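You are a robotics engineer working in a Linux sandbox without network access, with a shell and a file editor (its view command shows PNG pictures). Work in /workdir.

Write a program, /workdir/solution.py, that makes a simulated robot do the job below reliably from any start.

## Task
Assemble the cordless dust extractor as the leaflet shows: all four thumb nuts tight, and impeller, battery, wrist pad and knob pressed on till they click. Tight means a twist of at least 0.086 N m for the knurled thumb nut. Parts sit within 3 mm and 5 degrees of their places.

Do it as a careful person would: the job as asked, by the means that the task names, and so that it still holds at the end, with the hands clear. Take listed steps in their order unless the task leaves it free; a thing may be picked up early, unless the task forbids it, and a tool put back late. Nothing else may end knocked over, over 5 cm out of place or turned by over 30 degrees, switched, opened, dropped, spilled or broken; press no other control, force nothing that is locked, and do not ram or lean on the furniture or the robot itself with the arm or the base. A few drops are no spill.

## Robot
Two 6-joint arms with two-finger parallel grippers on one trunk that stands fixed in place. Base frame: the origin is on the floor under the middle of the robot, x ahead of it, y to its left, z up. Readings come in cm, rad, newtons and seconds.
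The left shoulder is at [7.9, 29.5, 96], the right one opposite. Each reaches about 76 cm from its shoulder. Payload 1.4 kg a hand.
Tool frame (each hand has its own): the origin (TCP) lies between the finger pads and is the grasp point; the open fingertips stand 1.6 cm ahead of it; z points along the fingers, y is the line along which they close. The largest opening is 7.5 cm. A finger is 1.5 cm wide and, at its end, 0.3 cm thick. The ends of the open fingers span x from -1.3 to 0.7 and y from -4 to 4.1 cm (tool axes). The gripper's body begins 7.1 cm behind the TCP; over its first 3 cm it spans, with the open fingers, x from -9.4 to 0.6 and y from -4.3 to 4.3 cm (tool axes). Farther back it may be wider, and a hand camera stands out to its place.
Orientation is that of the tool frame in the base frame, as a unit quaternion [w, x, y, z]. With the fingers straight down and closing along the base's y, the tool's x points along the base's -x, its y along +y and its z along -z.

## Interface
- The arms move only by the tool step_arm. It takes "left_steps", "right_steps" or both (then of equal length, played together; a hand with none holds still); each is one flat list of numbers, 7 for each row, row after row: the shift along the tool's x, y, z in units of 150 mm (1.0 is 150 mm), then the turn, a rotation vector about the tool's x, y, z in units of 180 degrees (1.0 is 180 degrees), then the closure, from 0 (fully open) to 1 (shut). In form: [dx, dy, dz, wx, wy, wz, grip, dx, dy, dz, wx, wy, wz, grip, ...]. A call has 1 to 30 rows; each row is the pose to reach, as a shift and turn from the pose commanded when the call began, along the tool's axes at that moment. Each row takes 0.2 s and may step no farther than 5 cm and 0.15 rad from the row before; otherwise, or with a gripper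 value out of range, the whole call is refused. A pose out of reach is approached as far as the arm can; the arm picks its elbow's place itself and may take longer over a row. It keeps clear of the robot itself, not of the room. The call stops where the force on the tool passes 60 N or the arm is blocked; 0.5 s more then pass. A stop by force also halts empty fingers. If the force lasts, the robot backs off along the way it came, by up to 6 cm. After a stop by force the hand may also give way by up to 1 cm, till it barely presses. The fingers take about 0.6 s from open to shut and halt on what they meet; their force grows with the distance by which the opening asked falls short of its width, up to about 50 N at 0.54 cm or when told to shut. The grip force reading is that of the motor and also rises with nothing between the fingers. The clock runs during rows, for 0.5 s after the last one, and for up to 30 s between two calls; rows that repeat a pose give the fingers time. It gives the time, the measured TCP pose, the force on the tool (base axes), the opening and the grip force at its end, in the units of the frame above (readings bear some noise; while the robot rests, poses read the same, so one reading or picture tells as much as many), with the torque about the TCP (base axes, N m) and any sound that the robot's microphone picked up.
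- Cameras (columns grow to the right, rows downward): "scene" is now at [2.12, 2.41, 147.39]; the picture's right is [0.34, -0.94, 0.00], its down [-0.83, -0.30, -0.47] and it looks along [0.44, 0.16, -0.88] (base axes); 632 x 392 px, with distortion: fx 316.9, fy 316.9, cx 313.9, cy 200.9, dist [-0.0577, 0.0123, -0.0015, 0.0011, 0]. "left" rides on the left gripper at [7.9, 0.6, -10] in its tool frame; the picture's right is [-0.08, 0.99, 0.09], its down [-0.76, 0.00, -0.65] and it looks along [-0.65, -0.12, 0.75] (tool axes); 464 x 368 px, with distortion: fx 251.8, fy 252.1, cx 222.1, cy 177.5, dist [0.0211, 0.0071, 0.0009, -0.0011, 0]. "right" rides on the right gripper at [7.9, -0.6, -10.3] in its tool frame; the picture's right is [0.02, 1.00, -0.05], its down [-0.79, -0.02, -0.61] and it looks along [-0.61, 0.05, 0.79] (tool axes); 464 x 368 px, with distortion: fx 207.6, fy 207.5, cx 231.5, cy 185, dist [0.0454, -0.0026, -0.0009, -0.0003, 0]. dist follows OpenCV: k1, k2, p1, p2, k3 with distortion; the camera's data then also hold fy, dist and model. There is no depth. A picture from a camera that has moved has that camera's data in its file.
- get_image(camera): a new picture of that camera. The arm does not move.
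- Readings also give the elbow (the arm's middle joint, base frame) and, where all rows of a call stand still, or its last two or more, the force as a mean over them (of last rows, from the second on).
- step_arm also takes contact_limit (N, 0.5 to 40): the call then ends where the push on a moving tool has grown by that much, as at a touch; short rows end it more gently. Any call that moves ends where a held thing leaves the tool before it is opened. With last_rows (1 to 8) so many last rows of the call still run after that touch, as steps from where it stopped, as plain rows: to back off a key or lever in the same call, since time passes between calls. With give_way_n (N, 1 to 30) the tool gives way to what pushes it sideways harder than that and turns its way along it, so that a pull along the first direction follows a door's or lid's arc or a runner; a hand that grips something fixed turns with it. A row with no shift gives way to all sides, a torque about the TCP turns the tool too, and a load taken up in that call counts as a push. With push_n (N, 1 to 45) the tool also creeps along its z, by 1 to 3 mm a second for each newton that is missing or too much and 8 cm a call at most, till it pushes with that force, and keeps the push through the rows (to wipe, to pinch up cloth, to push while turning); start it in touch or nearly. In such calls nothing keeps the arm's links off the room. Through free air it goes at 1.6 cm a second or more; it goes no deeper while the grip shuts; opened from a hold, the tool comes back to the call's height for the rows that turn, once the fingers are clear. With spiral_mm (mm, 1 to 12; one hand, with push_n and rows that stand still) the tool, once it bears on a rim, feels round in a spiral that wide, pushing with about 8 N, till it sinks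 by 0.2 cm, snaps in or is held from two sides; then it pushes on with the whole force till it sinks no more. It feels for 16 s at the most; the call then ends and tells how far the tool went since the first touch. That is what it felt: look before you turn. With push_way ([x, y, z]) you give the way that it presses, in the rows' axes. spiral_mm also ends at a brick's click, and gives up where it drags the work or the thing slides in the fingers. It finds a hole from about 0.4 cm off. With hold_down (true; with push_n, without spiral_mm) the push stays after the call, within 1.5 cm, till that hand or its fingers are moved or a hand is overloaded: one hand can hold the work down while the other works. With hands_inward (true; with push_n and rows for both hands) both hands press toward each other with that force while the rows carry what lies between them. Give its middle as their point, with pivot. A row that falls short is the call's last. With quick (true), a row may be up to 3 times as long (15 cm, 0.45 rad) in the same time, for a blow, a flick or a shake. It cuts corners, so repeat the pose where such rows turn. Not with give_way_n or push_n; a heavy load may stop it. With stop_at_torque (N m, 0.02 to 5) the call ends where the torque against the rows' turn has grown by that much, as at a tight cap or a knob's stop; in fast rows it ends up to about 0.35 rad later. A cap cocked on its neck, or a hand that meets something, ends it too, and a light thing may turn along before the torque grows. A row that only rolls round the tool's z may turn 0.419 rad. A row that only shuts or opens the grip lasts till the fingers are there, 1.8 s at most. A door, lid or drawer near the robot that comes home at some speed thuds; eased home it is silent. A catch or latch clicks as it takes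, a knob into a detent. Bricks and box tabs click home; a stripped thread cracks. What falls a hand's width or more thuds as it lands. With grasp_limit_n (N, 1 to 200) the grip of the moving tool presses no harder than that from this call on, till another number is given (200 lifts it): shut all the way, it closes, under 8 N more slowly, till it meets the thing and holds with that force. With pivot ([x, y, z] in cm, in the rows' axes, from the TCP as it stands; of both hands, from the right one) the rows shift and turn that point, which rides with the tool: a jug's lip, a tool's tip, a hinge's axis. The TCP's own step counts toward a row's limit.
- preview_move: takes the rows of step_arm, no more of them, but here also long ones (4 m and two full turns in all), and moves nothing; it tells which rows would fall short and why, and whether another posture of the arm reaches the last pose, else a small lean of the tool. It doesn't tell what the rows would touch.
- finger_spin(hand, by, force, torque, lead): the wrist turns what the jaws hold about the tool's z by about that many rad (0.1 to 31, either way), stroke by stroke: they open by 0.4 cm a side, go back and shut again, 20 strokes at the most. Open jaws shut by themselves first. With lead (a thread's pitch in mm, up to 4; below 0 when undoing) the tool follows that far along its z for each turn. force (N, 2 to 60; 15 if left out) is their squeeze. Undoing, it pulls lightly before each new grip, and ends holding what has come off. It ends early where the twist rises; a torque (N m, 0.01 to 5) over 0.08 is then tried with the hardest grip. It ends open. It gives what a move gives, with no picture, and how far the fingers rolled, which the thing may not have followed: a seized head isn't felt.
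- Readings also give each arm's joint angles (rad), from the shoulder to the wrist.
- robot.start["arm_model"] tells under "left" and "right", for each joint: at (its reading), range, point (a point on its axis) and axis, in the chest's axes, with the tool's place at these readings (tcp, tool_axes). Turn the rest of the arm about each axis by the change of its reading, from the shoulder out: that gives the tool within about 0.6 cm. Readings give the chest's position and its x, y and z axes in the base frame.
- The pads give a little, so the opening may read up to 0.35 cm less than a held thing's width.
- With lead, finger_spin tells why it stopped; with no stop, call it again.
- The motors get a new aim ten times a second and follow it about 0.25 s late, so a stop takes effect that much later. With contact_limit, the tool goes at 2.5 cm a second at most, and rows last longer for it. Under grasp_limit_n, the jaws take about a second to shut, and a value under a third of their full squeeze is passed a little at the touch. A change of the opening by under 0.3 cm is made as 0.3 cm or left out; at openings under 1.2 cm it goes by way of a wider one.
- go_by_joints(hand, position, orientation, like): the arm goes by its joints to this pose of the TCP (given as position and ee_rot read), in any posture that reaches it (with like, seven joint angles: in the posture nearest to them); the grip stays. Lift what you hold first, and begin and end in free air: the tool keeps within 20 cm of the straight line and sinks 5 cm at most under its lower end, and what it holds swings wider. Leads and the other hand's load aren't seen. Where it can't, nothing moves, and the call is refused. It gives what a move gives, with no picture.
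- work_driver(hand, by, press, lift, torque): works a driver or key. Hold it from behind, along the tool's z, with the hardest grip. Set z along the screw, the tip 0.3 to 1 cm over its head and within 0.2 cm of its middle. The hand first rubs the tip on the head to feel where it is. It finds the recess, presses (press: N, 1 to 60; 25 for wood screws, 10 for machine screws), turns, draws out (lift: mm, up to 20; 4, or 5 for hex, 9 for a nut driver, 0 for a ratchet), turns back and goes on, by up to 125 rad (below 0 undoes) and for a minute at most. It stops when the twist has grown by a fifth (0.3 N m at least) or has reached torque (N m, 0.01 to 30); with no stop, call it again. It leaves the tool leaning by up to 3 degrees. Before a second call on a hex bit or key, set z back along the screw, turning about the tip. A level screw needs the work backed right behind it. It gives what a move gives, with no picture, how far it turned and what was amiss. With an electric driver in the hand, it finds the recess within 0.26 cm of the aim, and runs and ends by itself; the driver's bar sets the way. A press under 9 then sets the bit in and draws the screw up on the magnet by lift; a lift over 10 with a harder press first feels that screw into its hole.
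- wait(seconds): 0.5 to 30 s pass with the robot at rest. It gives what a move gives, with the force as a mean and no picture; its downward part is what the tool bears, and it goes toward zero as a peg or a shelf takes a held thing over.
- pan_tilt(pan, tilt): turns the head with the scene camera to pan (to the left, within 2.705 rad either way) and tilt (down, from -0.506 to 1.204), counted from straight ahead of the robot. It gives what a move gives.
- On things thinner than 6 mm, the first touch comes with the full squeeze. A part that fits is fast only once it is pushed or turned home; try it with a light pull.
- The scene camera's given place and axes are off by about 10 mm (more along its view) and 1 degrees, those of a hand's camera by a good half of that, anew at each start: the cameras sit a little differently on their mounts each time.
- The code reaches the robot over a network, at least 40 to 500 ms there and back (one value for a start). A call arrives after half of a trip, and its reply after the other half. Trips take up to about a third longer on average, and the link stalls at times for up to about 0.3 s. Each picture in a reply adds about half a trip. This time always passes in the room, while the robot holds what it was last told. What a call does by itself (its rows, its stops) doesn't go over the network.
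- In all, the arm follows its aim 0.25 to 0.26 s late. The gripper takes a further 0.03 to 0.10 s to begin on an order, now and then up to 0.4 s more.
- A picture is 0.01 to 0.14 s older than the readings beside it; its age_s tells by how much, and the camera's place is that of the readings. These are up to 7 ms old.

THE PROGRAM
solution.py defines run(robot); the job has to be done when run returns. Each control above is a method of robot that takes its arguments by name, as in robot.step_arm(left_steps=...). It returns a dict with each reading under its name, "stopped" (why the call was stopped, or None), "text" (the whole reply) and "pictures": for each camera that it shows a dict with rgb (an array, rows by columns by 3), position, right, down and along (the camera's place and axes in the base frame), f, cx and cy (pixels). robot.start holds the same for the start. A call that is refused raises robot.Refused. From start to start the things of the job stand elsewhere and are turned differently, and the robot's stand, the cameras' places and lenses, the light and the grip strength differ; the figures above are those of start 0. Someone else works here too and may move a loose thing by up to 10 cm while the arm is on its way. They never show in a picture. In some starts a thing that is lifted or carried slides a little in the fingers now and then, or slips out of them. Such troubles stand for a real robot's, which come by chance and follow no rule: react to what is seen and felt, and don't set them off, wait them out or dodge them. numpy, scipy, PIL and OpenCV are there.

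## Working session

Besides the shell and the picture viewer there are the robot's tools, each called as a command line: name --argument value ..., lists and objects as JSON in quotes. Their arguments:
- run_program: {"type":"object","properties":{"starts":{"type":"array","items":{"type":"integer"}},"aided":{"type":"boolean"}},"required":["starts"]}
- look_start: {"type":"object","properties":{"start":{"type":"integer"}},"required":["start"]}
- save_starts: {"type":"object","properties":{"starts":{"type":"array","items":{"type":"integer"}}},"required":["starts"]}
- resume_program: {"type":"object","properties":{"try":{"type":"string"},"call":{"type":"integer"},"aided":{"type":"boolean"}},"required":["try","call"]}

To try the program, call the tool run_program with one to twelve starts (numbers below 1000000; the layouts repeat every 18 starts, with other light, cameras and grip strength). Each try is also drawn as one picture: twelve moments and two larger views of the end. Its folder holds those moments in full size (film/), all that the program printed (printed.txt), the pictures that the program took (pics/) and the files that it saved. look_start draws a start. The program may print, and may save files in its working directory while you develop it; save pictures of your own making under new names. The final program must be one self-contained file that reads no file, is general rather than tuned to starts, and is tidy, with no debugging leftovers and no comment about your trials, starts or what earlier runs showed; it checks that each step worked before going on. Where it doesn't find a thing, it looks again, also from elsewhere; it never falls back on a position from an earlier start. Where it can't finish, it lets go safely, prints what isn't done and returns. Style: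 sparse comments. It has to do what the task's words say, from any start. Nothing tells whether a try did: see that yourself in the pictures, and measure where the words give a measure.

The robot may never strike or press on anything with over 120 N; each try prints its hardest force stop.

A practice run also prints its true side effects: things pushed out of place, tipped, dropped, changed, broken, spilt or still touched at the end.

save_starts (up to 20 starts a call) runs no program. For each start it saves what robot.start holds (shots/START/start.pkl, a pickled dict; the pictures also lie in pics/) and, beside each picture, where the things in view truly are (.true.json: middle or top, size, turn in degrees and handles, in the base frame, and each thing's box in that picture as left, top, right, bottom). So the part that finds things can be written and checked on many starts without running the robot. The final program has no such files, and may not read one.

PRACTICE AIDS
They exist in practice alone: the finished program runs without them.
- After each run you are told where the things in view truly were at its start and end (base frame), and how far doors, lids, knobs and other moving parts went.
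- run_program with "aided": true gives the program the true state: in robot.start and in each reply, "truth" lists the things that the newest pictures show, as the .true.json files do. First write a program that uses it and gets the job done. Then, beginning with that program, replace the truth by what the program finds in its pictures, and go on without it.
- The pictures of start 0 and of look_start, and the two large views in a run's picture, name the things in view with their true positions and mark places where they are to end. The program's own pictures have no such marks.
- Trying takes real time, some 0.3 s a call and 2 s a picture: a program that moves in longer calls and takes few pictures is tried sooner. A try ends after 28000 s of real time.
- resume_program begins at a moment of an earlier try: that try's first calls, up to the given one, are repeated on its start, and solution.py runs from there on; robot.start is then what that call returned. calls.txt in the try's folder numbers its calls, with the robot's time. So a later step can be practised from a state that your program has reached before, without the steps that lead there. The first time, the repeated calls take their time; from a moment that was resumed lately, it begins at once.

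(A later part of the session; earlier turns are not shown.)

```bash
cd /workdir && cat src/g_eyes.py src/z_main.py
```

```text
# ---------------------------------------------------------------- finding things

TABLE_HEIGHT = 74.5
SHARP_RANGE = 36
TIPPED = lattice((43 * DEG, 90 * DEG, 2), (0, 345 * DEG, 24))
WARM = 1, 0, -1
SPECKS = ((WARM, (DAMPER, NUT)), ((0.25, 0.25, 0), (NUT,)), ((-0.17, -0.17, -0.17), (KNOB,)))


def flat(T):
    return pose(rot_z(yaw_of(T)), T[:3, 3])


def slide_to(T, z, eye):
    """T moved along the line of sight to the height z."""
    ray = T[:3, 3] - eye
    return shift(*ray * (z - T[2, 3]) / ray[2]) @ T


def find_board(view):
    """The best fit of the board to the bluish patches of a picture."""
    grid = lattice((5, 105, 201), (-75, 75, 301), (TABLE_HEIGHT, TABLE_HEIGHT, 1)).reshape(201, 301, 3)
    colour = cv2.blur(view.sample(view.project(grid)), (3, 3))
    blue = (colour[..., 2] - colour[..., 0]) / (colour.sum(2) + 60)
    guesses = []
    for share in (88, 90, 92):
        mask = cv2.morphologyEx(np.uint8(blue > np.percentile(blue, share)), cv2.MORPH_OPEN, np.ones((3, 3)))
        _, labels, stats, _ = cv2.connectedComponentsWithStats(mask)
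        middle, (a, b), angle = cv2.minAreaRect(np.float32(grid[labels == 1 + stats[1:, 4].argmax()][:, :2]))
        yaw = wrap((angle + 90 * (a > b)) * DEG, np.pi)
        guesses += [pose(rot_z(yaw + k * 1.5 * DEG), (*middle, TABLE_HEIGHT + z)) for k in range(-2, 3) for z in (-2, 0, 2)]
    return search(view, BOARD.shape, guesses, spread(2, 1, 0.5, 3), radius=40, tries=5)


def tipped(kind, tilt, yaw):
    """The pose of a small part that rests at the origin with its top tipped toward yaw."""
    radius, half = kind.size[0], kind.size[2] / 2
    height = max(half * abs(np.cos(tilt)) + 0.55 * radius * np.sin(tilt), radius * np.sin(tilt))
    return shift(z=height) @ spin(yaw) @ pose(rot([0, tilt, 0])) @ shift(z=-half)


def foot_of(kind, T):
    """The point on the ground under a small part."""
    middle = [0, 0, kind.size[2] / 2]
    return apply(T, middle) - apply(tipped(kind, tilt_of(T), 0), middle)


def resting(kind, T, eye, board, margin):
    """The poses in which a large part seen at T can rest: on the board, on the table, or across the board's edge."""
    table, step, poses = board[2, 3], BOARD.size[2], []
    for z in (step, 0, step / 2):
        here = slide_to(flat(T), table + z, eye)
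        local = apply(inv(board), here[:3, 3])[:2]
        beyond = abs(local) - BOARD.size[:2]
        side = beyond.argmax()
        out, beyond = board[:3, side] * np.sign(local[side]), beyond[side]
        half = abs(out @ here[:3, :2]) @ np.subtract(kind.size[:2], kind.size[3]) + kind.size[3]
        if z == step and beyond < margin or z == 0 and beyond > half - margin:
            poses.append(here)
        elif z == step / 2 and -margin < beyond < half + margin:
            tilt = step / (beyond + half)
            poses.append(nudge(slide_to(here, table + half * tilt, eye), np.r_[0, 0, 0, tilt * np.cross(UP, out)]))
    return poses


def perches(point, eye, boxes, margin):
    """Where the line of sight through a point meets the top of a box with room for a small part, the likeliest first."""
    frames, sizes = boxes
    broad = np.flatnonzero(sizes[:, :2].min(1) > 1.5)
    up, ray = frames[broad, 2], point - eye
    points = eye + np.outer((sizes[broad, 2] - up[:, :3] @ eye - up[:, 3]) / (up[:, :3] @ ray), ray)
    doubt = np.maximum(box_distances(boxes, points)[broad].diagonal(), 0.5 - box_distances(boxes, points + 0.6 * UP).min(0))
    return sorted(points[doubt < doubt.min() + margin], key=lambda p: -p[2]) if doubt.min() < 0.29 else []


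def perched(kind, T, eye, boxes, margin):
    """The poses in which a small part seen at T can rest."""
    foot = foot_of(kind, T)
    return [shift(*point - foot) @ T for point in perches(foot, eye, boxes, margin)]


def specks(view, board, mix):
    """Points where something of a small part's size stands out in a mix of R, G and B."""
    grid = apply(board, lattice((-25, 17, 169), (-55, 55, 441), (1.2, 1.2, 1))).reshape(169, 441, 3)
    pixels = view.project(grid)
    level = cv2.GaussianBlur(np.log(np.maximum(view.sample(pixels), 0) + 15) @ np.float32(mix), (0, 0), 0.8)
    for operation, size in ((cv2.MORPH_CLOSE, 7 if sum(mix) < 0 else 5), (cv2.MORPH_TOPHAT, 15), (cv2.MORPH_OPEN, 5 if sum(mix) else 3)):
        level = cv2.morphologyEx(level, operation, cv2.getStructuringElement(cv2.MORPH_ELLIPSE, (size, size)))
    level = cv2.GaussianBlur(level, (0, 0), 1.5)
    peaks = (level == cv2.dilate(level, np.ones((7, 7)))) & (level > 0.15) & view.inside(pixels, 10)
    return list(zip(level[peaks], grid[peaks]))


class Eyes(Room):
    def in_the_way(self, view, near, *skip):
        return [view.fingers, self.shelf.body] + [t.body for t in self.things if t not in skip and norm(t.T[:3, 3] - near) < 20]

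    def loose(self, kind):
        return [thing for thing in self.things if thing.kind is kind and thing.seat is None]

    def missing(self, kind):
        return sum(thing.kind is kind for thing in self.things) < kind.count

    def vacant(self, point, anywhere=False):
        """Whether a part that is not yet known could lie at this point; with anywhere, also on top of a large one."""
        x, y, _ = apply(inv(self.board.T), point)
        taken = [(pose(rot_z(yaw_of(t.T)), t.middle - 15 * UP), (*t.kind.size[:2], 30, t.kind.size[3]))
                 for t in self.things if t.kind.small or not anywhere]
        return -24 < x < 16.5 and abs(y) < 55 and not (taken and box_distances(packed(taken), point[None]).min() < 0.5)

    def find_large(self, view, kind, places):
        """The best fit of a large part within some 7 cm of any of the places, or None."""
        period = 2 * np.pi / (7 if kind is IMPELLER else kind.fold)
        eye, found, fits, tried = view.T[:3, 3], [], [], []
        for place, yaw in itertools.product(places, np.linspace(0, period, round(period / 0.2), endpoint=False)):
            if view.inside(view.project(place), -30):
                scale = view.focal[0] / norm(place - eye)
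                found += match(view, kind.shape, pose(rot_z(yaw), place), [view.fingers], 7.5 * scale, 1.2 if scale < 6 else 2, 2)
        for _, T in sorted(found, key=lambda m: -m[0]):
            at = slide_to(T, self.level, eye)[:3, 3]
            if len(tried) < 10 and sum(norm(at - p) < 3 for p in tried) < 3 and self.vacant(at) and view.inside(view.project(at)):
                tried.append(at)
                fits += [Fit(view, kind.shape, rest, spread(1, 0.1, 0.5, 6), self.in_the_way(view, at), (5, 3, 2, 2))
                         for rest in resting(kind, T, eye, self.board.T, 0.8)]
        fit = max(fits, key=merit, default=None)
        say("  large", view.n, kind.name, fit and (round(fit.share, 2), int(fit.count), show(fit.T))); dev_fit(view, kind, fit)  #dev
        return fit if fit and fit.share > 0.6 and fit.count > 30 else None

    def shows(self, view, point):
        eye = view.T[:3, 3]
        reach = first_hit(eye, unit(point + ring(0.6, 0, n=4) - eye), self.in_the_way(view, point))[0]
        return view.inside(view.project(point), 12) and reach.min() > norm(point - eye) - 1.5

    def leads(self, view, kinds, anywhere=False):
        """Points of a view that may be unknown small parts, the plainest first, each with the kinds it may be."""
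        boxes = packed(self.boxes())
        found = [(strength, point, [kind for kind in kinds if kind in suits])
                 for mix, suits in SPECKS if set(kinds) & set(suits) for strength, point in specks(view, self.board.T, mix)]
        for _, point, may_be in sorted(found, key=lambda lead: -lead[0]):
            for foot in perches(point - 0.6 * UP, view.T[:3, 3] - 0.6 * UP, boxes, 0.1)[:1] or [point - 0.6 * UP]:
                if self.vacant(foot, anywhere) and self.shows(view, foot + 0.6 * UP):
                    yield foot + 0.6 * UP, may_be

    @staticmethod
    def vote(kind, point, views, attitude, boxes):
        """How well a small part in an attitude (tilt, yaw) explains the views near a point: score, outline share, thing."""
        T, scores, fits = shift(*point - 0.6 * UP) @ tipped(kind, *attitude), [], []
        for view in views:
            radius = 1.2 * view.focal[0] / ((point - view.T[:3, 3]) @ view.T[:3, 2])
            for score, at in match(view, kind.shape, T, [view.fingers], radius, 1.0, 1):
                for rest in perched(kind, at, view.T[:3, 3], boxes, 0.1)[:1]:
                    scores.append(score)
                    fits.append(Fit(view, kind.shape, rest, spread(1, 0.03, 0.3, 3), [view.fingers], (2, 2)))
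        if 2 * len(fits) < max(len(views), 1):
            return 0, 0, None
        share, best = np.mean([fit.share for fit in fits]), max(fits, key=merit)
        T = min(perched(kind, best.T, best.eye, boxes, 0.2), default=best.T,
                key=lambda at: sum(off_line(at[:3, 3], fit.eye, fit.T[:3, 3]) for fit in fits if fit is not best))
        return np.mean(scores) * share ** 2 * (0.87 if attitude[0] else 1), share, Thing(kind, T, best.eye)

    def identify(self, kinds, point, views):
        """The best vote for a small part at a point, by the nearest views."""
        boxes = packed(self.boxes())
        near = sorted((v for v in views if self.shows(v, point) and norm(point - v.T[:3, 3]) < SHARP_RANGE),
                      key=lambda v: norm(point - v.T[:3, 3]))[:3]
        votes = [self.vote(kind, point, near, (tilt, 0), boxes) for kind in kinds for tilt in (0, np.pi)[:1 + (kind is not DAMPER)]]
        if 0.3 < max(vote[1] for vote in votes) < 0.88:
            votes += [self.vote(kind, point, near, at, boxes) for kind in kinds for at in TIPPED[24 * (kind is not NUT):]]
        score, share, thing = max(votes, key=lambda vote: vote[0])
        if share > 0.6 and thing.kind is NUT and thing.lying:  # on wood it has a faint outline, but a warmer colour
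            warmth = [max((strength for strength, at in specks(view, self.board.T, WARM)
                           if off_line(at, view.T[:3, 3], thing.middle) < 0.9), default=0) for view in near]
            score += 0.3 * min(np.mean(warmth), 0.5) - 0.04
        return score, share, thing

    def find_small(self, views, kinds, anywhere=False):
        """Adds the small parts of these kinds that the views show and that are not yet known."""
        votes, tried = [], []
        for view in views[::-1]:
            for point, may_be in self.leads(view, kinds, anywhere):
                may_be = [kind for kind in may_be if not any(kind is was and norm(point - at) < 1.2 for at, was in tried)]
                if may_be and norm(point - view.T[:3, 3]) < SHARP_RANGE:
                    tried += [(point, kind) for kind in may_be]
                    votes.append(self.identify(may_be, point, views))
        for score, share, thing in sorted((vote for vote in votes if vote[1] > 0.65), key=lambda vote: -vote[0]):
            say("  small", thing.kind.name, score, share, show(thing.T), self.vacant(thing.middle, anywhere)); DEV.setdefault("cand", []).append((score, share, thing.T, thing.kind, self.vacant(thing.middle, anywhere)))  #dev
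            likely = self.vacant(thing.middle) and tilt_of(thing.T) < 0.3
            if score > (0.4 if not self.missing(thing.kind) else 0.17 if likely else 0.23) and self.vacant(thing.middle, anywhere):
                self.things.append(thing)

    def find(self, views, kind, anywhere=False):
        if kind.small:
            self.find_small(views, [kind], anywhere)
            return
        places = apply(self.board.T, lattice((-15, 11, 3), (-40, 40, 7), (BOARD.size[2], BOARD.size[2], 1)))
        fit = max(filter(None, (self.find_large(view, kind, places) for view in views)), key=merit, default=None)
        if fit:
            self.things.append(Thing(kind, fit.T, fit.eye))

    def seek(self, kind, last_seen=None):
        """Looks about for a missing part: where it was last seen, from the head, and all over the table."""
        def pictures():
            if last_seen is not None and kind.small:
                yield self.glance(last_seen)
            view = self.overview()
            yield [view]
            points = [point for point, _ in itertools.islice(self.leads(view, [kind]), 5)]
            yield from map(self.glance, points if kind.small or last_seen is None else [last_seen])
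            if not self.loose(kind):
                points = apply(self.board.T, lattice((-16, 10, 3), (-40, 40, 5), (1.5, 1.5, 1)))
                yield from map(self.glance, sorted(points, key=lambda p: -p[1] if last_seen is None else norm(p - last_seen)))

        say("SEEK", kind.name, last_seen); DEV["tag"] = "seek " + kind.name  #dev
        for views in pictures():
            self.find(views, kind, last_seen is not None)
            if not self.missing(kind):
                return

    def take_bearings(self, pan):
        """Turns the head to the table, and sets its camera upright by the board."""
        self.robot.pan_tilt(pan=pan, tilt=1.1)
        reply = self.robot.get_image(camera="scene")
        view = View(reply["pictures"]["scene"])
        fit = find_board(view)
        if not fit or fit.share < 0.45:
            raise Trouble("the board is not in sight")
        upright = nudge(view.T, np.r_[0, 0, 0, np.cross(fit.T[:3, 2], UP)]) @ inv(view.T)
        self.board = Thing(BOARD, flat(upright @ fit.T))
        self.head = view.T = self.board.T @ inv(fit.T) @ view.T
        dev_view(None, view, reply)  #dev
        return view

    def sight_shelf(self, view):
        """Places the robot's own shelf by where its arms stand, and by its edge where that shows against the table."""
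        self.shelf.T = shift(*np.mean([arm.cal.x[:3] for arm in self.arms], 0) + SHELF_HEIGHT * UP)
        edge = patch(*SHELF.size[:3], "dark", keep=lambda x, y, z: (x > 0) & (abs(y) < 22), step=0.5)
        fit = Fit(view, [edge], self.shelf.T, spread(1, 0.001, 0.001, 1), (), (6, 4, 2))
        say("  shelf", fit.share, showgap(gap(fit.T, self.shelf.T)))  #dev
        if fit.share > 0.8 and abs(yaw_of(fit.T)) < 2.5 * DEG and abs(gap(fit.T, self.shelf.T)[0]) < 1.6:
            self.shelf.T = fit.T

    def overview(self):
        """A picture from the head; notes it if the board has slid."""
        self.park()
        reply = self.robot.get_image(camera="scene")
        view = View(reply["pictures"]["scene"])
        view.T = self.head
        guesses = [self.board.T @ spin(turn * DEG) for turn in (0, -2, 2, -4, 4)]
        fit = search(view, BOARD.shape, guesses, spread(1, 0.001, 0.001, 2), [self.shelf.body], 25)
        say("  board", fit.share, showgap(gap(fit.T, self.board.T)))  #dev
        if fit and fit.share > 0.45 and norm(gap(fit.T, self.board.T) * [1, 1, 0, 0, 0, 30]) > 0.3:
            self.board.T = slide_to(flat(fit.T), self.board.T[2, 3], fit.eye)
        dev_view(None, view, reply)  #dev
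        return view

    def look(self, arm):
        view = arm.look()
        if arm.held:
            arm.held.T = view.tool @ arm.held.grip
        return view

    def peer(self, arm, point, distance, slants, opening=None):
        """A picture of a point from the first slant (yaw, pitch, lean in degrees) that can be had, or None."""
        boxes = self.obstacles(arm)
        for yaw, pitch, lean in np.array(slants) * DEG:
            T = pose(rot_z(heading(arm.side, point) + yaw) @ rot([0, -pitch, 0]) @ rot([lean, 0, 0]) @ FINGERS_DOWN)
            T = shift(*point - apply(T @ arm.cal.mount, [0, -0.15 * distance, distance])) @ T
            T = shift(z=max(0, self.level + 12 - T[2, 3])) @ T
            q, sight = arm.cal.joints(T, 0.06), np.linspace(point, (T @ arm.cal.mount)[:3, 3], 10)[3:]
            if q is not None and self.clearance(arm, q, 7.5, boxes) > 2 and box_distances(boxes, sight).min() > 0.5:
                with contextlib.suppress(Trouble):
                    self.travel(arm, T, opening)
                    return self.look(arm)
        return None

    def glance(self, point):
        """Pictures of a point from two sides, by the handier arm."""
        tilts = sorted(itertools.product((10, -10, 30, -30, 50, 70), (0, 20, -20, 40, -40)), key=norm)
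        for arm in sorted(self.arms, key=lambda arm: norm(point - shoulder(arm.side)) - 15 * (arm is self.active)):
            looks = (self.peer(arm, point, 22, [(yaw, *tilt) for tilt in tilts], 1.6) for yaw in (-45, 45, 0))
            views = list(itertools.islice(filter(None, looks), 2))
            if views:
                return views
        return []

    def learn_chassis(self, arm, view):
        known, rough = self.chassis.T, len(arm.cal.sightings) < 3
        guesses = [known @ shift(z=z) @ spin(a * DEG) for z, a in lattice((-3, 3, 5), (-5, 5, 3))] if rough else [known]
        arm.place(view)
        fit = search(view, CHASSIS.shape, guesses, spread(2, 2, 4, 5), [view.fingers], 65 if rough else 25, 5, (9, 6, 4, 3, 2))
        say("cal", view.n, fit and (round(float(fit.share), 2), int(fit.count), showgap(gap(fit.T, known)))); dev_fit(view, CHASSIS, fit)  #dev
        if not fit or fit.share < 0.7:
            return False
        arm.cal.add(view.q, view, fit, known)
        arm.cal.solve()
        return True

    def calibrate(self, arm):
        """Looks at the chassis from several sides to learn how the arm and its camera truly stand."""
        views, missed = [], []
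        DEV["tag"] = "cal"  #dev
        for yaw, pitch, lean, opening in ((0, 0, 0, 7.5), (-35, 10, 0, 3), (-80, 15, 20, 2), (0, 25, 0, 1.6),
                                          (80, 15, -20, 2.5), (35, 10, 0, 3.5), (0, -15, 0, 5)):
            slants = [(yaw, pitch, lean), (yaw * 0.8, pitch + 10, lean * 1.3), (yaw * 0.7, pitch + 20, lean * 1.3), (yaw, pitch - 15, 0)]
            view = self.peer(arm, apply(self.chassis.T, [0, 0, DECK]), 25, slants, opening)
            if view:
                views.append(view)
                arm.learn_fingers(view)
                arm.cal.solve()
                if not self.learn_chassis(arm, view):
                    missed.append(view)
        for view in missed:
            self.learn_chassis(arm, view)
        say(arm.cal.x[:3], arm.cal.x[3:18] * 1e3, arm.cal.x[18:21], arm.cal.x[21:] * 1e3)  #dev
        if len(arm.cal.sightings) < 3:
            raise Trouble(f"the {arm.hand} hand cannot see the chassis")
        return [arm.place(view) for view in views]


def run(robot):
    job, left = Job(robot), list(STEPS)
    try:
        job.get_ready()
        while left:
            job.do(left[0])
            left.pop(0)
    except (Trouble, robot.Refused) as trouble:
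        print(f"Stopped: {trouble}. Not done: {', '.join(step.kind.name for step in left)}.")
        with contextlib.suppress(Trouble, robot.Refused):
            job.recover()
    with contextlib.suppress(Trouble, robot.Refused):
        job.park()
```

```bash
cd /workdir && grep -n CHECKPOINT runs/038_start148/out.txt; tail -120 runs/038_start148/out.txt | cut -c1-220
```

```text
56:  79.1 CHECKPOINT s00 call 47
96: 146.0 CHECKPOINT s01 call 80
139: 205.6 CHECKPOINT s02 call 112
178: 293.8 CHECKPOINT s03 call 148
228: 392.4 CHECKPOINT s04 call 193
264: 426.9 CHECKPOINT s05 call 220
303: 477.1 CHECKPOINT s06 call 252
404: 843.9 CHECKPOINT s07 call 410
520:1213.4 CHECKPOINT s08 call 572
628:1573.8 CHECKPOINT s09 call 731
2018.2   stock grille 0.93 348 [-0.1 0.3 0.0 mm | -0.0 -0.1 -0.0]
2018.2   stock battery 0.91 179 [-3.1 3.3 -0.1 mm | 0.0 -0.1 -0.1]
2018.2 SEEK thumb nut [24.23 35.33 75.86]
2019.3 travel left (21.95 38.27 87.26 | -8.7 4.8 y-28.7) short 0.0 ends 11.88 3.64
2022.3 travel left (24.00 31.56 87.26 | -21.7 1.2 y-65.9) short 0.0 ends 3.75 5.16
2027.7   small thumb nut 0.23 0.78 (23.18 34.22 77.14 | -0.0 -0.0 y0.3) True
2027.7 plan 4.27 1.52
2027.7 PICK thumb nut left (23.18 34.22 77.14 | -0.0 -0.0 y0.3) pitch 0.04 0.0
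2027.7 travel left (23.18 34.22 81.54 | 0.0 0.0 y-1.3) short 0.0 ends 4.39 1.65
2034.6   loose 247 thumb nut (0.5, 53, '[6.9 2.1 2.5 mm | -0.0 -0.0 0.0]')
2034.6     over 0.57 1.14
2034.6 TROUBLE the thumb nut is not where it was
2038.7 travel left (25.91 47.94 97.65 | 4.7 3.2 y34.4) short 0.0 ends 3.72 11.97
2040.9   board 0.81 [-0.3 0.3 0.2 mm | -0.0 -0.0 -0.0]
2040.9   stock chassis 0.84 809 [-0.2 0.5 0.1 mm | -0.3 -0.6 0.1]
2040.9   stock wrist pad 0.92 221 [-0.2 0.3 0.1 mm | 0.0 -0.1 0.4]
2040.9   stock hood 0.88 378 [-0.3 -0.0 0.1 mm | -0.1 0.1 0.1]
2040.9   stock filter 0.94 349 [-0.1 0.1 -0.1 mm | -0.1 -0.0 0.0]
2040.9   stock grille 0.92 347 [-0.1 0.3 0.0 mm | -0.0 -0.1 0.0]
2040.9   stock battery 0.89 174 [-3.1 3.4 -0.1 mm | 0.0 -0.1 -0.5]
2040.9 SEEK thumb nut [23.18 34.22 75.86]
2041.9 travel left (22.38 39.84 87.26 | -18.1 -11.9 y96.0) short 0.0 ends 11.81 3.19
2045.2 travel left (24.57 33.42 87.26 | -30.7 -12.9 y-7.9) short 0.0 ends 3.69 5.17
2048.9   small thumb nut 0.18 0.83 (23.39 37.15 77.48 | 10.7 -37.6 y-74.2) True
2048.9   small thumb nut 0.12 0.7 (24.25 34.37 78.02 | -13.0 55.8 y103.2) True
2048.9   small thumb nut 0.11 0.71 (22.51 38.93 77.48 | 10.9 -37.5 y-73.9) True
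2048.9 travel left (25.91 47.94 97.65 | 4.7 3.2 y34.4) short 0.0 ends 5.2 11.97
2056.2   board 0.8 [-0.2 0.3 -0.0 mm | -0.0 -0.0 -0.0]
2057.2 travel left (22.03 38.63 87.26 | -32.9 -4.9 y39.1) short 0.0 ends 11.96 2.92
2060.4 travel left (24.18 31.99 87.26 | -42.8 -2.4 y-44.9) short 0.0 ends 2.89 3.26
2064.0   small thumb nut 0.15 0.73 (23.03 37.74 77.48 | 19.6 -33.8 y-59.9) True
2064.0   small thumb nut 0.04 0.67 (19.43 39.60 75.24 | 13.9 55.6 y75.9) True
2064.0 travel left (23.34 32.21 87.26 | -32.4 7.5 y17.6) short 0.0 ends 3.17 3.98
2071.8 travel left (22.90 25.24 87.26 | -40.7 13.5 y-66.4) short 0.0 ends 3.93 3.05
2075.3   small thumb nut 0.25 0.7 (24.34 35.25 77.14 | -0.0 -0.0 y0.1) True
2075.3   small thumb nut 0.2 0.7 (23.50 36.84 77.15 | -0.0 -0.0 y-0.1) True
2075.3 plan 4.19 1.52
2075.3 PICK thumb nut left (24.34 35.25 77.14 | -0.0 -0.0 y0.1) pitch 10.0 0.0
2075.3 travel left (24.28 35.44 81.62 | 2.6 -9.6 y-74.8) short 0.0 ends 3.05 1.68
2088.2   loose 256 thumb nut (0.43, 47, '[-2.9 5.4 -3.9 mm | 0.0 0.0 0.0]')
2088.2     over 0.52 1.18
2088.2 TROUBLE the thumb nut is not where it was
2092.2 travel left (25.91 47.94 97.65 | 4.7 3.2 y34.4) short 0.0 ends 4.5 11.97
2096.4   board 0.81 [-0.2 0.3 0.0 mm | -0.0 -0.0 -0.0]
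2096.4   stock chassis 0.84 810 [-0.1 0.5 0.1 mm | -0.4 -0.6 0.1]
2096.4   stock wrist pad 0.93 222 [-0.2 0.3 0.1 mm | 0.0 -0.1 0.3]
2096.4   stock hood 0.88 377 [-0.3 -0.0 0.1 mm | -0.1 0.0 0.1]
2096.4   stock filter 0.94 349 [-0.1 0.1 -0.1 mm | -0.1 -0.0 0.0]
2096.4   stock grille 0.93 349 [-0.1 0.3 0.0 mm | -0.0 -0.1 -0.0]
2096.4   stock battery 0.91 179 [-3.1 3.3 -0.1 mm | 0.0 -0.1 -0.2]
2096.4 SEEK thumb nut [24.34 35.25 75.86]
2097.4 travel left (22.07 38.20 87.26 | -8.7 4.8 y-29.0) short 0.0 ends 11.86 3.21
2100.4 travel left (24.08 31.48 87.26 | -21.7 1.3 y-66.2) short 0.0 ends 3.85 5.24
2105.9   small thumb nut 0.12 0.69 (23.50 34.70 78.02 | -49.8 -28.4 y-150.3) True
2105.9 travel left (25.91 47.94 97.65 | 4.7 3.2 y34.4) short 0.0 ends 5.2 11.97
2110.8   board 0.8 [-0.2 0.3 -0.0 mm | -0.0 -0.0 -0.0]
2111.9 travel left (21.97 38.91 87.26 | -32.9 -5.4 y40.0) short 0.0 ends 11.83 2.87
2115.1 travel left (24.22 32.30 87.26 | -42.8 -3.1 y-44.0) short 0.0 ends 2.89 3.29
2118.6   small thumb nut 0.16 0.84 (22.95 37.98 78.03 | 25.2 -51.5 y-63.9) True
2118.6   small thumb nut 0.14 0.71 (24.56 34.95 77.47 | -19.4 33.9 y119.7) True
2118.6   small thumb nut 0.12 0.76 (22.95 37.99 78.03 | 25.0 -51.6 y-64.2) True
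2118.6 travel left (23.39 31.91 87.26 | -32.3 8.1 y16.6) short 0.0 ends 3.28 4.02
2125.7 travel left (22.83 24.95 87.26 | -40.5 14.2 y-67.4) short 0.0 ends 3.95 3.13
2129.2   small thumb nut 0.18 0.67 (23.49 36.82 77.15 | -0.0 -0.0 y0.3) True
2129.2 travel left (23.89 28.51 87.26 | -30.2 13.9 y5.9) short 0.0 ends 2.99 4.44
2136.5 travel left (22.04 21.77 87.26 | -37.1 21.5 y-78.1) short 0.0 ends 4.43 2.7
2141.3   small thumb nut 0.1 0.66 (23.07 36.66 77.47 | 10.6 -37.6 y-74.3) True
2141.3   small thumb nut 0.1 0.72 (23.99 33.76 77.47 | -20.6 33.2 y121.9) True
2141.3 travel left (23.97 25.68 87.26 | -18.2 -11.8 y150.2) short 0.0 ends 2.61 5.27
2152.4 travel left (22.73 22.66 87.26 | -33.3 0.9 y29.1) short 0.0 ends 5.43 3.44
2155.5 travel left (25.52 16.69 87.26 | -20.7 -6.6 y134.9) short 0.0 ends 3.41 6.56
2161.2 travel left (23.52 14.10 87.26 | -31.9 9.7 y13.8) short 0.0 ends 6.69 3.92
2164.4   small thumb nut 0.06 0.77 (25.10 -3.63 76.14 | 40.5 -40.5 y-45.0) True
2164.4 travel left (23.82 34.21 87.26 | -35.6 12.1 y-124.2) short 0.0 ends 3.95 4.62
2174.6 travel left (22.49 37.12 87.26 | -39.9 15.6 y-69.4) short 0.0 ends 4.73 3.08
2177.7 travel left (27.78 44.70 87.26 | 9.1 -3.9 y-23.3) short 0.0 ends 3.27 8.07
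2183.1 travel left (29.21 35.44 87.26 | 3.9 9.1 y66.7) short 0.0 ends 8.19 8.7
2186.8 travel left (25.22 28.20 87.26 | -34.5 -15.0 y128.9) short 0.0 ends 8.57 5.98
2194.1 travel left (22.29 27.46 87.26 | -38.5 -18.9 y74.2) short 0.0 ends 5.9 3.11
2197.2   small thumb nut 0.14 0.71 (20.15 10.29 75.24 | 0.7 57.3 y89.3) True
2197.2 travel left (31.31 27.24 87.26 | 4.4 -8.9 y-64.0) short 0.0 ends 3.1 6.18
2201.1 travel left (26.36 19.28 87.26 | 8.9 4.4 y26.0) short 0.0 ends 6.09 7.91
2205.1   small thumb nut 0.16 0.66 (24.10 34.15 78.02 | -49.7 -28.6 y-150.1) True
2205.1   small thumb nut 0.14 0.81 (36.41 10.71 76.99 | -19.5 33.9 y120.0) True
2205.1   small thumb nut 0.12 0.78 (33.62 3.69 81.57 | 57.3 1.2 y1.2) True
2205.1 travel left (41.29 45.11 87.26 | 8.6 -5.0 y-30.2) short 0.0 ends 7.83 7.02
2213.0 travel left (44.26 34.19 87.26 | -12.2 17.9 y-173.0) short 0.0 ends 7.08 2.74
2218.4 travel left (45.28 24.27 87.26 | -5.2 8.5 y-58.3) short 0.0 ends 2.78 1.95
2223.5 travel left (39.54 18.45 87.26 | 8.5 5.2 y31.7) short 0.0 ends 1.85 6.17
2227.4 travel left (25.78 5.39 87.26 | -21.6 -2.1 y122.7) short 0.0 ends 6.03 4.28
2237.2 travel left (23.13 9.23 87.26 | -30.2 -22.5 y142.0) short 0.0 ends 4.22 3.82
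2239.9   small thumb nut 0.2 0.68 (33.76 7.11 81.02 | -10.1 -37.8 y-105.0) True
2239.9   small thumb nut 0.09 0.82 (32.50 8.93 81.02 | 19.3 -34.0 y-60.4) True
2239.9   small thumb nut 0.05 0.68 (19.32 -10.30 74.69 | 27.6 27.7 y45.1) True
2239.9   small thumb nut 0.02 0.73 (10.63 -5.56 75.24 | 40.6 -40.4 y-44.8) False
2239.9 travel left (34.29 7.17 87.26 | -0.5 -9.9 y-92.8) short 0.0 ends 3.76 3.99
2248.8 travel left (29.16 2.43 87.26 | -9.9 0.5 y-2.8) short 0.0 ends 3.92 3.68
2252.7   small thumb nut 0.09 0.67 (42.93 -14.04 76.45 | -11.8 -37.3 y-107.5) True
2252.7   small thumb nut 0.09 0.65 (39.39 -0.25 77.00 | -0.4 -39.2 y-90.6) True
2252.7 travel left (46.03 7.19 87.26 | 1.4 -9.8 y-81.7) short 0.0 ends 3.7 8.17
2263.0 travel left (38.89 1.12 87.26 | 9.8 1.4 y8.3) short 0.0 ends 8.39 4.35
2266.9 travel left (25.91 47.94 97.65 | 4.7 3.2 y34.4) short 0.0 ends 3.91 11.97
2281.2 travel right (21.97 -18.95 87.26 | -28.5 2.6 y-5.2) short 0.0 ends 12.39 3.87
2284.2 travel right (24.11 -22.27 87.26 | -36.0 10.9 y-122.2) short 0.0 ends 3.65 5.66
2288.3 travel right (29.42 -17.72 87.26 | 9.2 -3.8 y-22.6) short 0.0 ends 5.86 8.52
2294.5 travel right (30.70 -21.97 87.26 | 3.8 9.2 y67.4) short 0.0 ends 8.62 9.63
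2298.4   small thumb nut 0.14 0.68 (43.39 -27.52 76.36 | -37.8 -10.0 y-165.1) True
2298.4   small thumb nut 0.12 0.66 (48.86 -18.89 75.59 | 38.9 3.7 y5.6) True
2298.4 travel right (42.63 -17.59 87.26 | 8.6 -5.0 y-29.9) short 0.0 ends 9.75 8.57
2304.5 travel right (43.36 -21.96 87.26 | 5.0 8.6 y60.1) short 0.0 ends 8.67 9.64
2308.4 travel right (23.97 -35.31 87.26 | -34.9 -13.9 y127.1) short 0.0 ends 9.4 5.38
2315.7 travel right (21.55 -38.22 87.26 | -28.2 -5.0 y10.0) short 0.0 ends 5.3 3.48
2319.8 travel right (30.81 -36.25 87.26 | 4.3 -9.0 y-64.6) short 0.0 ends 3.49 6.76
2323.6 travel right (28.92 -40.27 87.26 | 9.0 4.3 y25.4) short 0.0 ends 6.84 6.9
2327.5   small thumb nut 0.14 0.73 (43.09 -33.34 76.36 | -37.7 10.4 y164.5) True
2327.5   small thumb nut 0.11 0.67 (37.67 -34.41 76.33 | -27.4 -27.8 y-134.6) True
2327.5 travel right (43.51 -36.59 87.26 | 5.2 -8.5 y-58.6) short 0.0 ends 6.99 9.3
2332.7 travel right (42.05 -40.77 87.26 | 8.5 5.2 y31.4) short 0.0 ends 9.32 10.24
2336.6 TROUBLE no thumb nut is to be seen
2336.6 FAILED 9 no thumb nut is to be seen 
```

```bash
cd /workdir && sed -n 628,700p runs/038_start148/out.txt | cut -c1-230; grep -h "held .* thumb nut" runs/036_*/out.txt runs/038_*/out.txt | awk '{print $0}' | wc -l
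```

```text
1573.8 CHECKPOINT s09 call 731
1573.8 STEP 9 thumb nut real 3185
1573.8 plan 6.05 1.52
1573.8 PICK thumb nut right (20.62 -36.94 75.26 | 0.0 0.0 y-0.1) pitch 15.0 0.0
1573.8 travel right (20.77 -37.20 79.71 | -7.4 12.8 y-60.0) short 0.0 ends 1.69 1.06
1583.7   loose 163 thumb nut (0.9, 90, '[0.7 -0.4 -0.8 mm | -0.0 -0.0 0.0]')
1583.7     over 0.73 0.72
1583.7   line_up [36.3 -23.1 0.0 mm | -7.4 -10.2 -0.5] height 2.62 elbow 2.4
1587.0    trim [3.2 -1.8 0.0 mm | -0.2 -0.5 0.1] [ 0.61 25.98 -0.   -9.53 -2.17 -1.32]
1588.5    trim [0.2 0.4 0.0 mm | 0.3 0.3 0.1] [ 0.64 26.06 -0.   -0.14 -2.36 -2.23]
1588.5   loose 164 thumb nut (0.86, 86, '[0.2 -0.2 -0.9 mm | -0.0 -0.0 0.0]')
1588.5     over 0.73 0.78
1588.5   line_up [0.2 0.4 -0.0 mm | 0.3 0.3 0.1] height 0.35 elbow 2.41
1590.3   dipped [0.8 -1.0 0.8 mm | -0.5 -0.6 -0.1]
1592.2   gripped 1.66 16.4 [-0.1 0.1 0.0 mm | 0.0 0.0 -0.0]
1593.6 travel right (35.76 7.99 84.76 | -9.3 10.4 y-49.1) short 0.0 ends 1.21 2.0
1599.5   held 165 thumb nut 0.79 70 [-0.2 -0.0 -0.0 mm | 0.0 -0.0 0.0]
1599.5   base 165 0.85 404 [-0.8 -0.1 -0.6 mm | -0.1 -0.1 0.2]
1599.5   line_up [4.6 7.8 0.0 mm | 1.7 -1.8 0.7] height 2.39 elbow 1.05
1602.4    trim [0.6 -0.9 -0.0 mm | 0.1 -0.0 -0.0] [-1.68 18.39  0.    1.39  1.68 -1.31]
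1604.0    trim [-0.4 0.0 -0.0 mm | 0.0 0.0 0.2] [ 0.37 16.36 -0.    0.3  -0.65 -3.11]
1604.0   held 166 thumb nut 0.78 69 [-0.0 0.0 -0.0 mm | 0.0 -0.0 -0.0]
1604.0   base 166 0.78 357 [1.3 -0.3 -0.4 mm | -0.0 -0.2 -0.0]
1604.0   line_up [0.8 -0.5 0.0 mm | 0.1 -0.0 0.2] height 0.71 elbow 1.05
1605.7   held 167 thumb nut 0.74 66 [-0.0 -0.0 -0.0 mm | -0.0 -0.0 -0.0]
1605.7   base 167 0.81 324 [0.0 -0.4 -0.7 mm | -0.1 -0.2 -0.0]
1605.7 GAUGE [3.3 -1.7 0.5 mm | 0.0 0.1 -0.1] [-0.1  -0.18 -0.55] TRUE(3.6 -0.9 -1.3 mm y9 t1)
1607.1   held 168 thumb nut 0.73 65 [0.0 0.0 -0.0 mm | 0.0 -0.0 0.0]
1607.1 PULL 168 [-0.0 0.2 0.5 mm | 0.1 -0.0 0.0] 0.81 0.38 TRUE(3.6 -0.9 1.0 mm y9 t1) [0]
1607.1   held 169 thumb nut 0.91 67 [-3.0 1.7 -0.9 mm | -7.2 -13.1 -1.9]
1607.1   base 169 0.81 325 [-0.0 0.2 -0.3 mm | -0.0 -0.2 0.0]
1607.1   line_up [-5.4 -2.2 0.0 mm | 4.4 14.5 0.1] height -0.07 elbow 1.05
1612.3    trim [2.7 -0.2 0.0 mm | 0.4 0.2 -0.6] [-4.93 24.21 -0.   -5.04 -2.58  5.53]
1613.8    trim [0.7 0.6 0.0 mm | 0.2 0.3 -0.3] [-1.33 23.54 -0.   -2.87 -4.12  4.24]
1615.4    trim [-0.1 -0.5 0.0 mm | -0.3 0.4 -0.3] [-0.91 24.32 -0.    2.7  -0.61  4.04]
1615.4   held 170 thumb nut 0.87 62 [0.1 0.0 0.0 mm | 0.0 -0.0 0.0]
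1615.4   base 170 0.86 313 [-1.3 -0.6 -1.1 mm | -0.1 -0.1 -0.3]
1615.4   line_up [-0.8 -0.9 0.0 mm | -0.3 0.4 -0.5] height 1.16 elbow 0.74
1615.4    trim [-0.8 -0.9 0.0 mm | -0.3 0.4 -0.5] [-0.91 26.83  0.    7.18 -1.29  8.27]
1617.2    trim [-0.1 -0.4 0.0 mm | 0.2 -0.1 0.2] [-0.61 26.92  0.    0.85 -0.31 -4.84]
1617.2   held 171 thumb nut 0.86 61 [-0.0 -0.0 0.0 mm | 0.0 -0.0 0.0]
1617.2   base 171 0.89 322 [-0.5 -0.4 -0.8 mm | -0.2 -0.1 0.1]
1617.2   line_up [-0.7 -0.8 0.0 mm | 0.2 -0.0 0.3] height 1.17 elbow 0.74
1617.2    trim [-0.7 -0.8 0.0 mm | 0.2 -0.0 0.3] [-0.45 26.5   0.    3.53 -0.16 -6.45]
1618.9    trim [0.2 -0.1 0.0 mm | 0.4 -0.3 0.3] [-0.45 26.56  0.   -1.35 -0.04 -6.59]
1618.9   held 172 thumb nut 0.93 66 [0.0 -0.0 0.0 mm | -0.0 0.0 -0.0]
1618.9   base 172 0.9 323 [0.0 -0.0 -0.6 mm | -0.1 -0.1 0.1]
1618.9   line_up [0.2 -0.2 0.0 mm | 0.4 -0.3 0.4] height 1.18 elbow 0.74
1622.2   blind [-0.3 2.6 0.3 mm | 1.0 0.3 -0.5]
1622.2   held 173 thumb nut 0.99 70 [0.0 0.0 0.0 mm | 0.0 0.0 -0.0]
1622.2   base 173 0.9 311 [0.9 -0.1 -0.8 mm | -0.2 -0.2 0.0]
1622.2 PECK 0 height 0.04 [-0.2 3.5 0.4 mm | 1.0 0.2 -0.5] TRUE(0.4 6.0 -3.0 mm y8 t15)
1624.3   started 0.48 0.05 TRUE(0.4 7.0 -3.0 mm y-19 t15)
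1626.9   base 176 0.98 234 [1.2 1.9 0.2 mm | 0.1 -0.2 -0.2]
1626.9 CONFIRM 176 thumb nut (0.88, 65, 0.97, 0.0) TRUE(1.3 9.0 -6.0 mm y-16 t14)
1626.9 travel right (32.42 8.22 89.77 | 9.9 1.3 y7.4) short 0.0 ends 1.26 6.14
1630.9 travel right (35.65 5.18 89.77 | -1.3 9.9 y97.4) short 0.0 ends 6.19 6.1
1634.6   base 177 0.94 362 [-0.9 -0.1 -0.4 mm | 0.0 -0.1 0.2]
1634.6 CONFIRM 177 thumb nut (0.74, 81, 0.9, 0.1) TRUE(1.3 9.0 -6.0 mm y-16 t14)
1634.6   base 178 0.98 331 [0.2 -1.3 0.1 mm | -0.0 0.1 -0.0]
1634.6 CONFIRM 178 thumb nut (0.59, 64, 0.83, 0.0) TRUE(1.3 9.0 -6.0 mm y-16 t14)
1634.6   askew None
1634.6 TROUBLE the thumb nut does not sit in its place
1637.1 travel right (25.91 -47.94 97.65 | 4.7 -3.2 y-34.4) short 0.0 ends 6.08 12.36
1642.2   board 0.8 [-0.2 0.3 0.0 mm | -0.0 -0.0 -0.0]
1642.2   stock chassis 0.84 810 [-0.6 0.8 0.1 mm | -0.3 -0.6 0.0]
1642.2   stock wrist pad 0.93 222 [-0.2 0.3 0.1 mm | 0.0 -0.1 0.1]
1642.2   stock hood 0.88 377 [-0.3 -0.0 0.2 mm | -0.1 0.1 0.1]
1642.2   stock filter 0.94 351 [-0.1 0.2 -0.1 mm | -0.1 0.0 0.0]
1642.2   stock grille 0.93 349 [-0.1 0.3 0.0 mm | -0.0 -0.1 0.0]
1642.2   stock battery 0.87 171 [-0.1 0.2 -0.0 mm | 0.1 -0.0 -0.4]
1643.2 travel left (36.01 14.80 89.48 | 1.5 -9.8 y-81.5) short 0.0 ends 11.98 7.5
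1647.6 travel left (28.89 8.70 89.48 | 9.8 1.5 y8.5) short 0.0 ends 7.51 5.83
637
```

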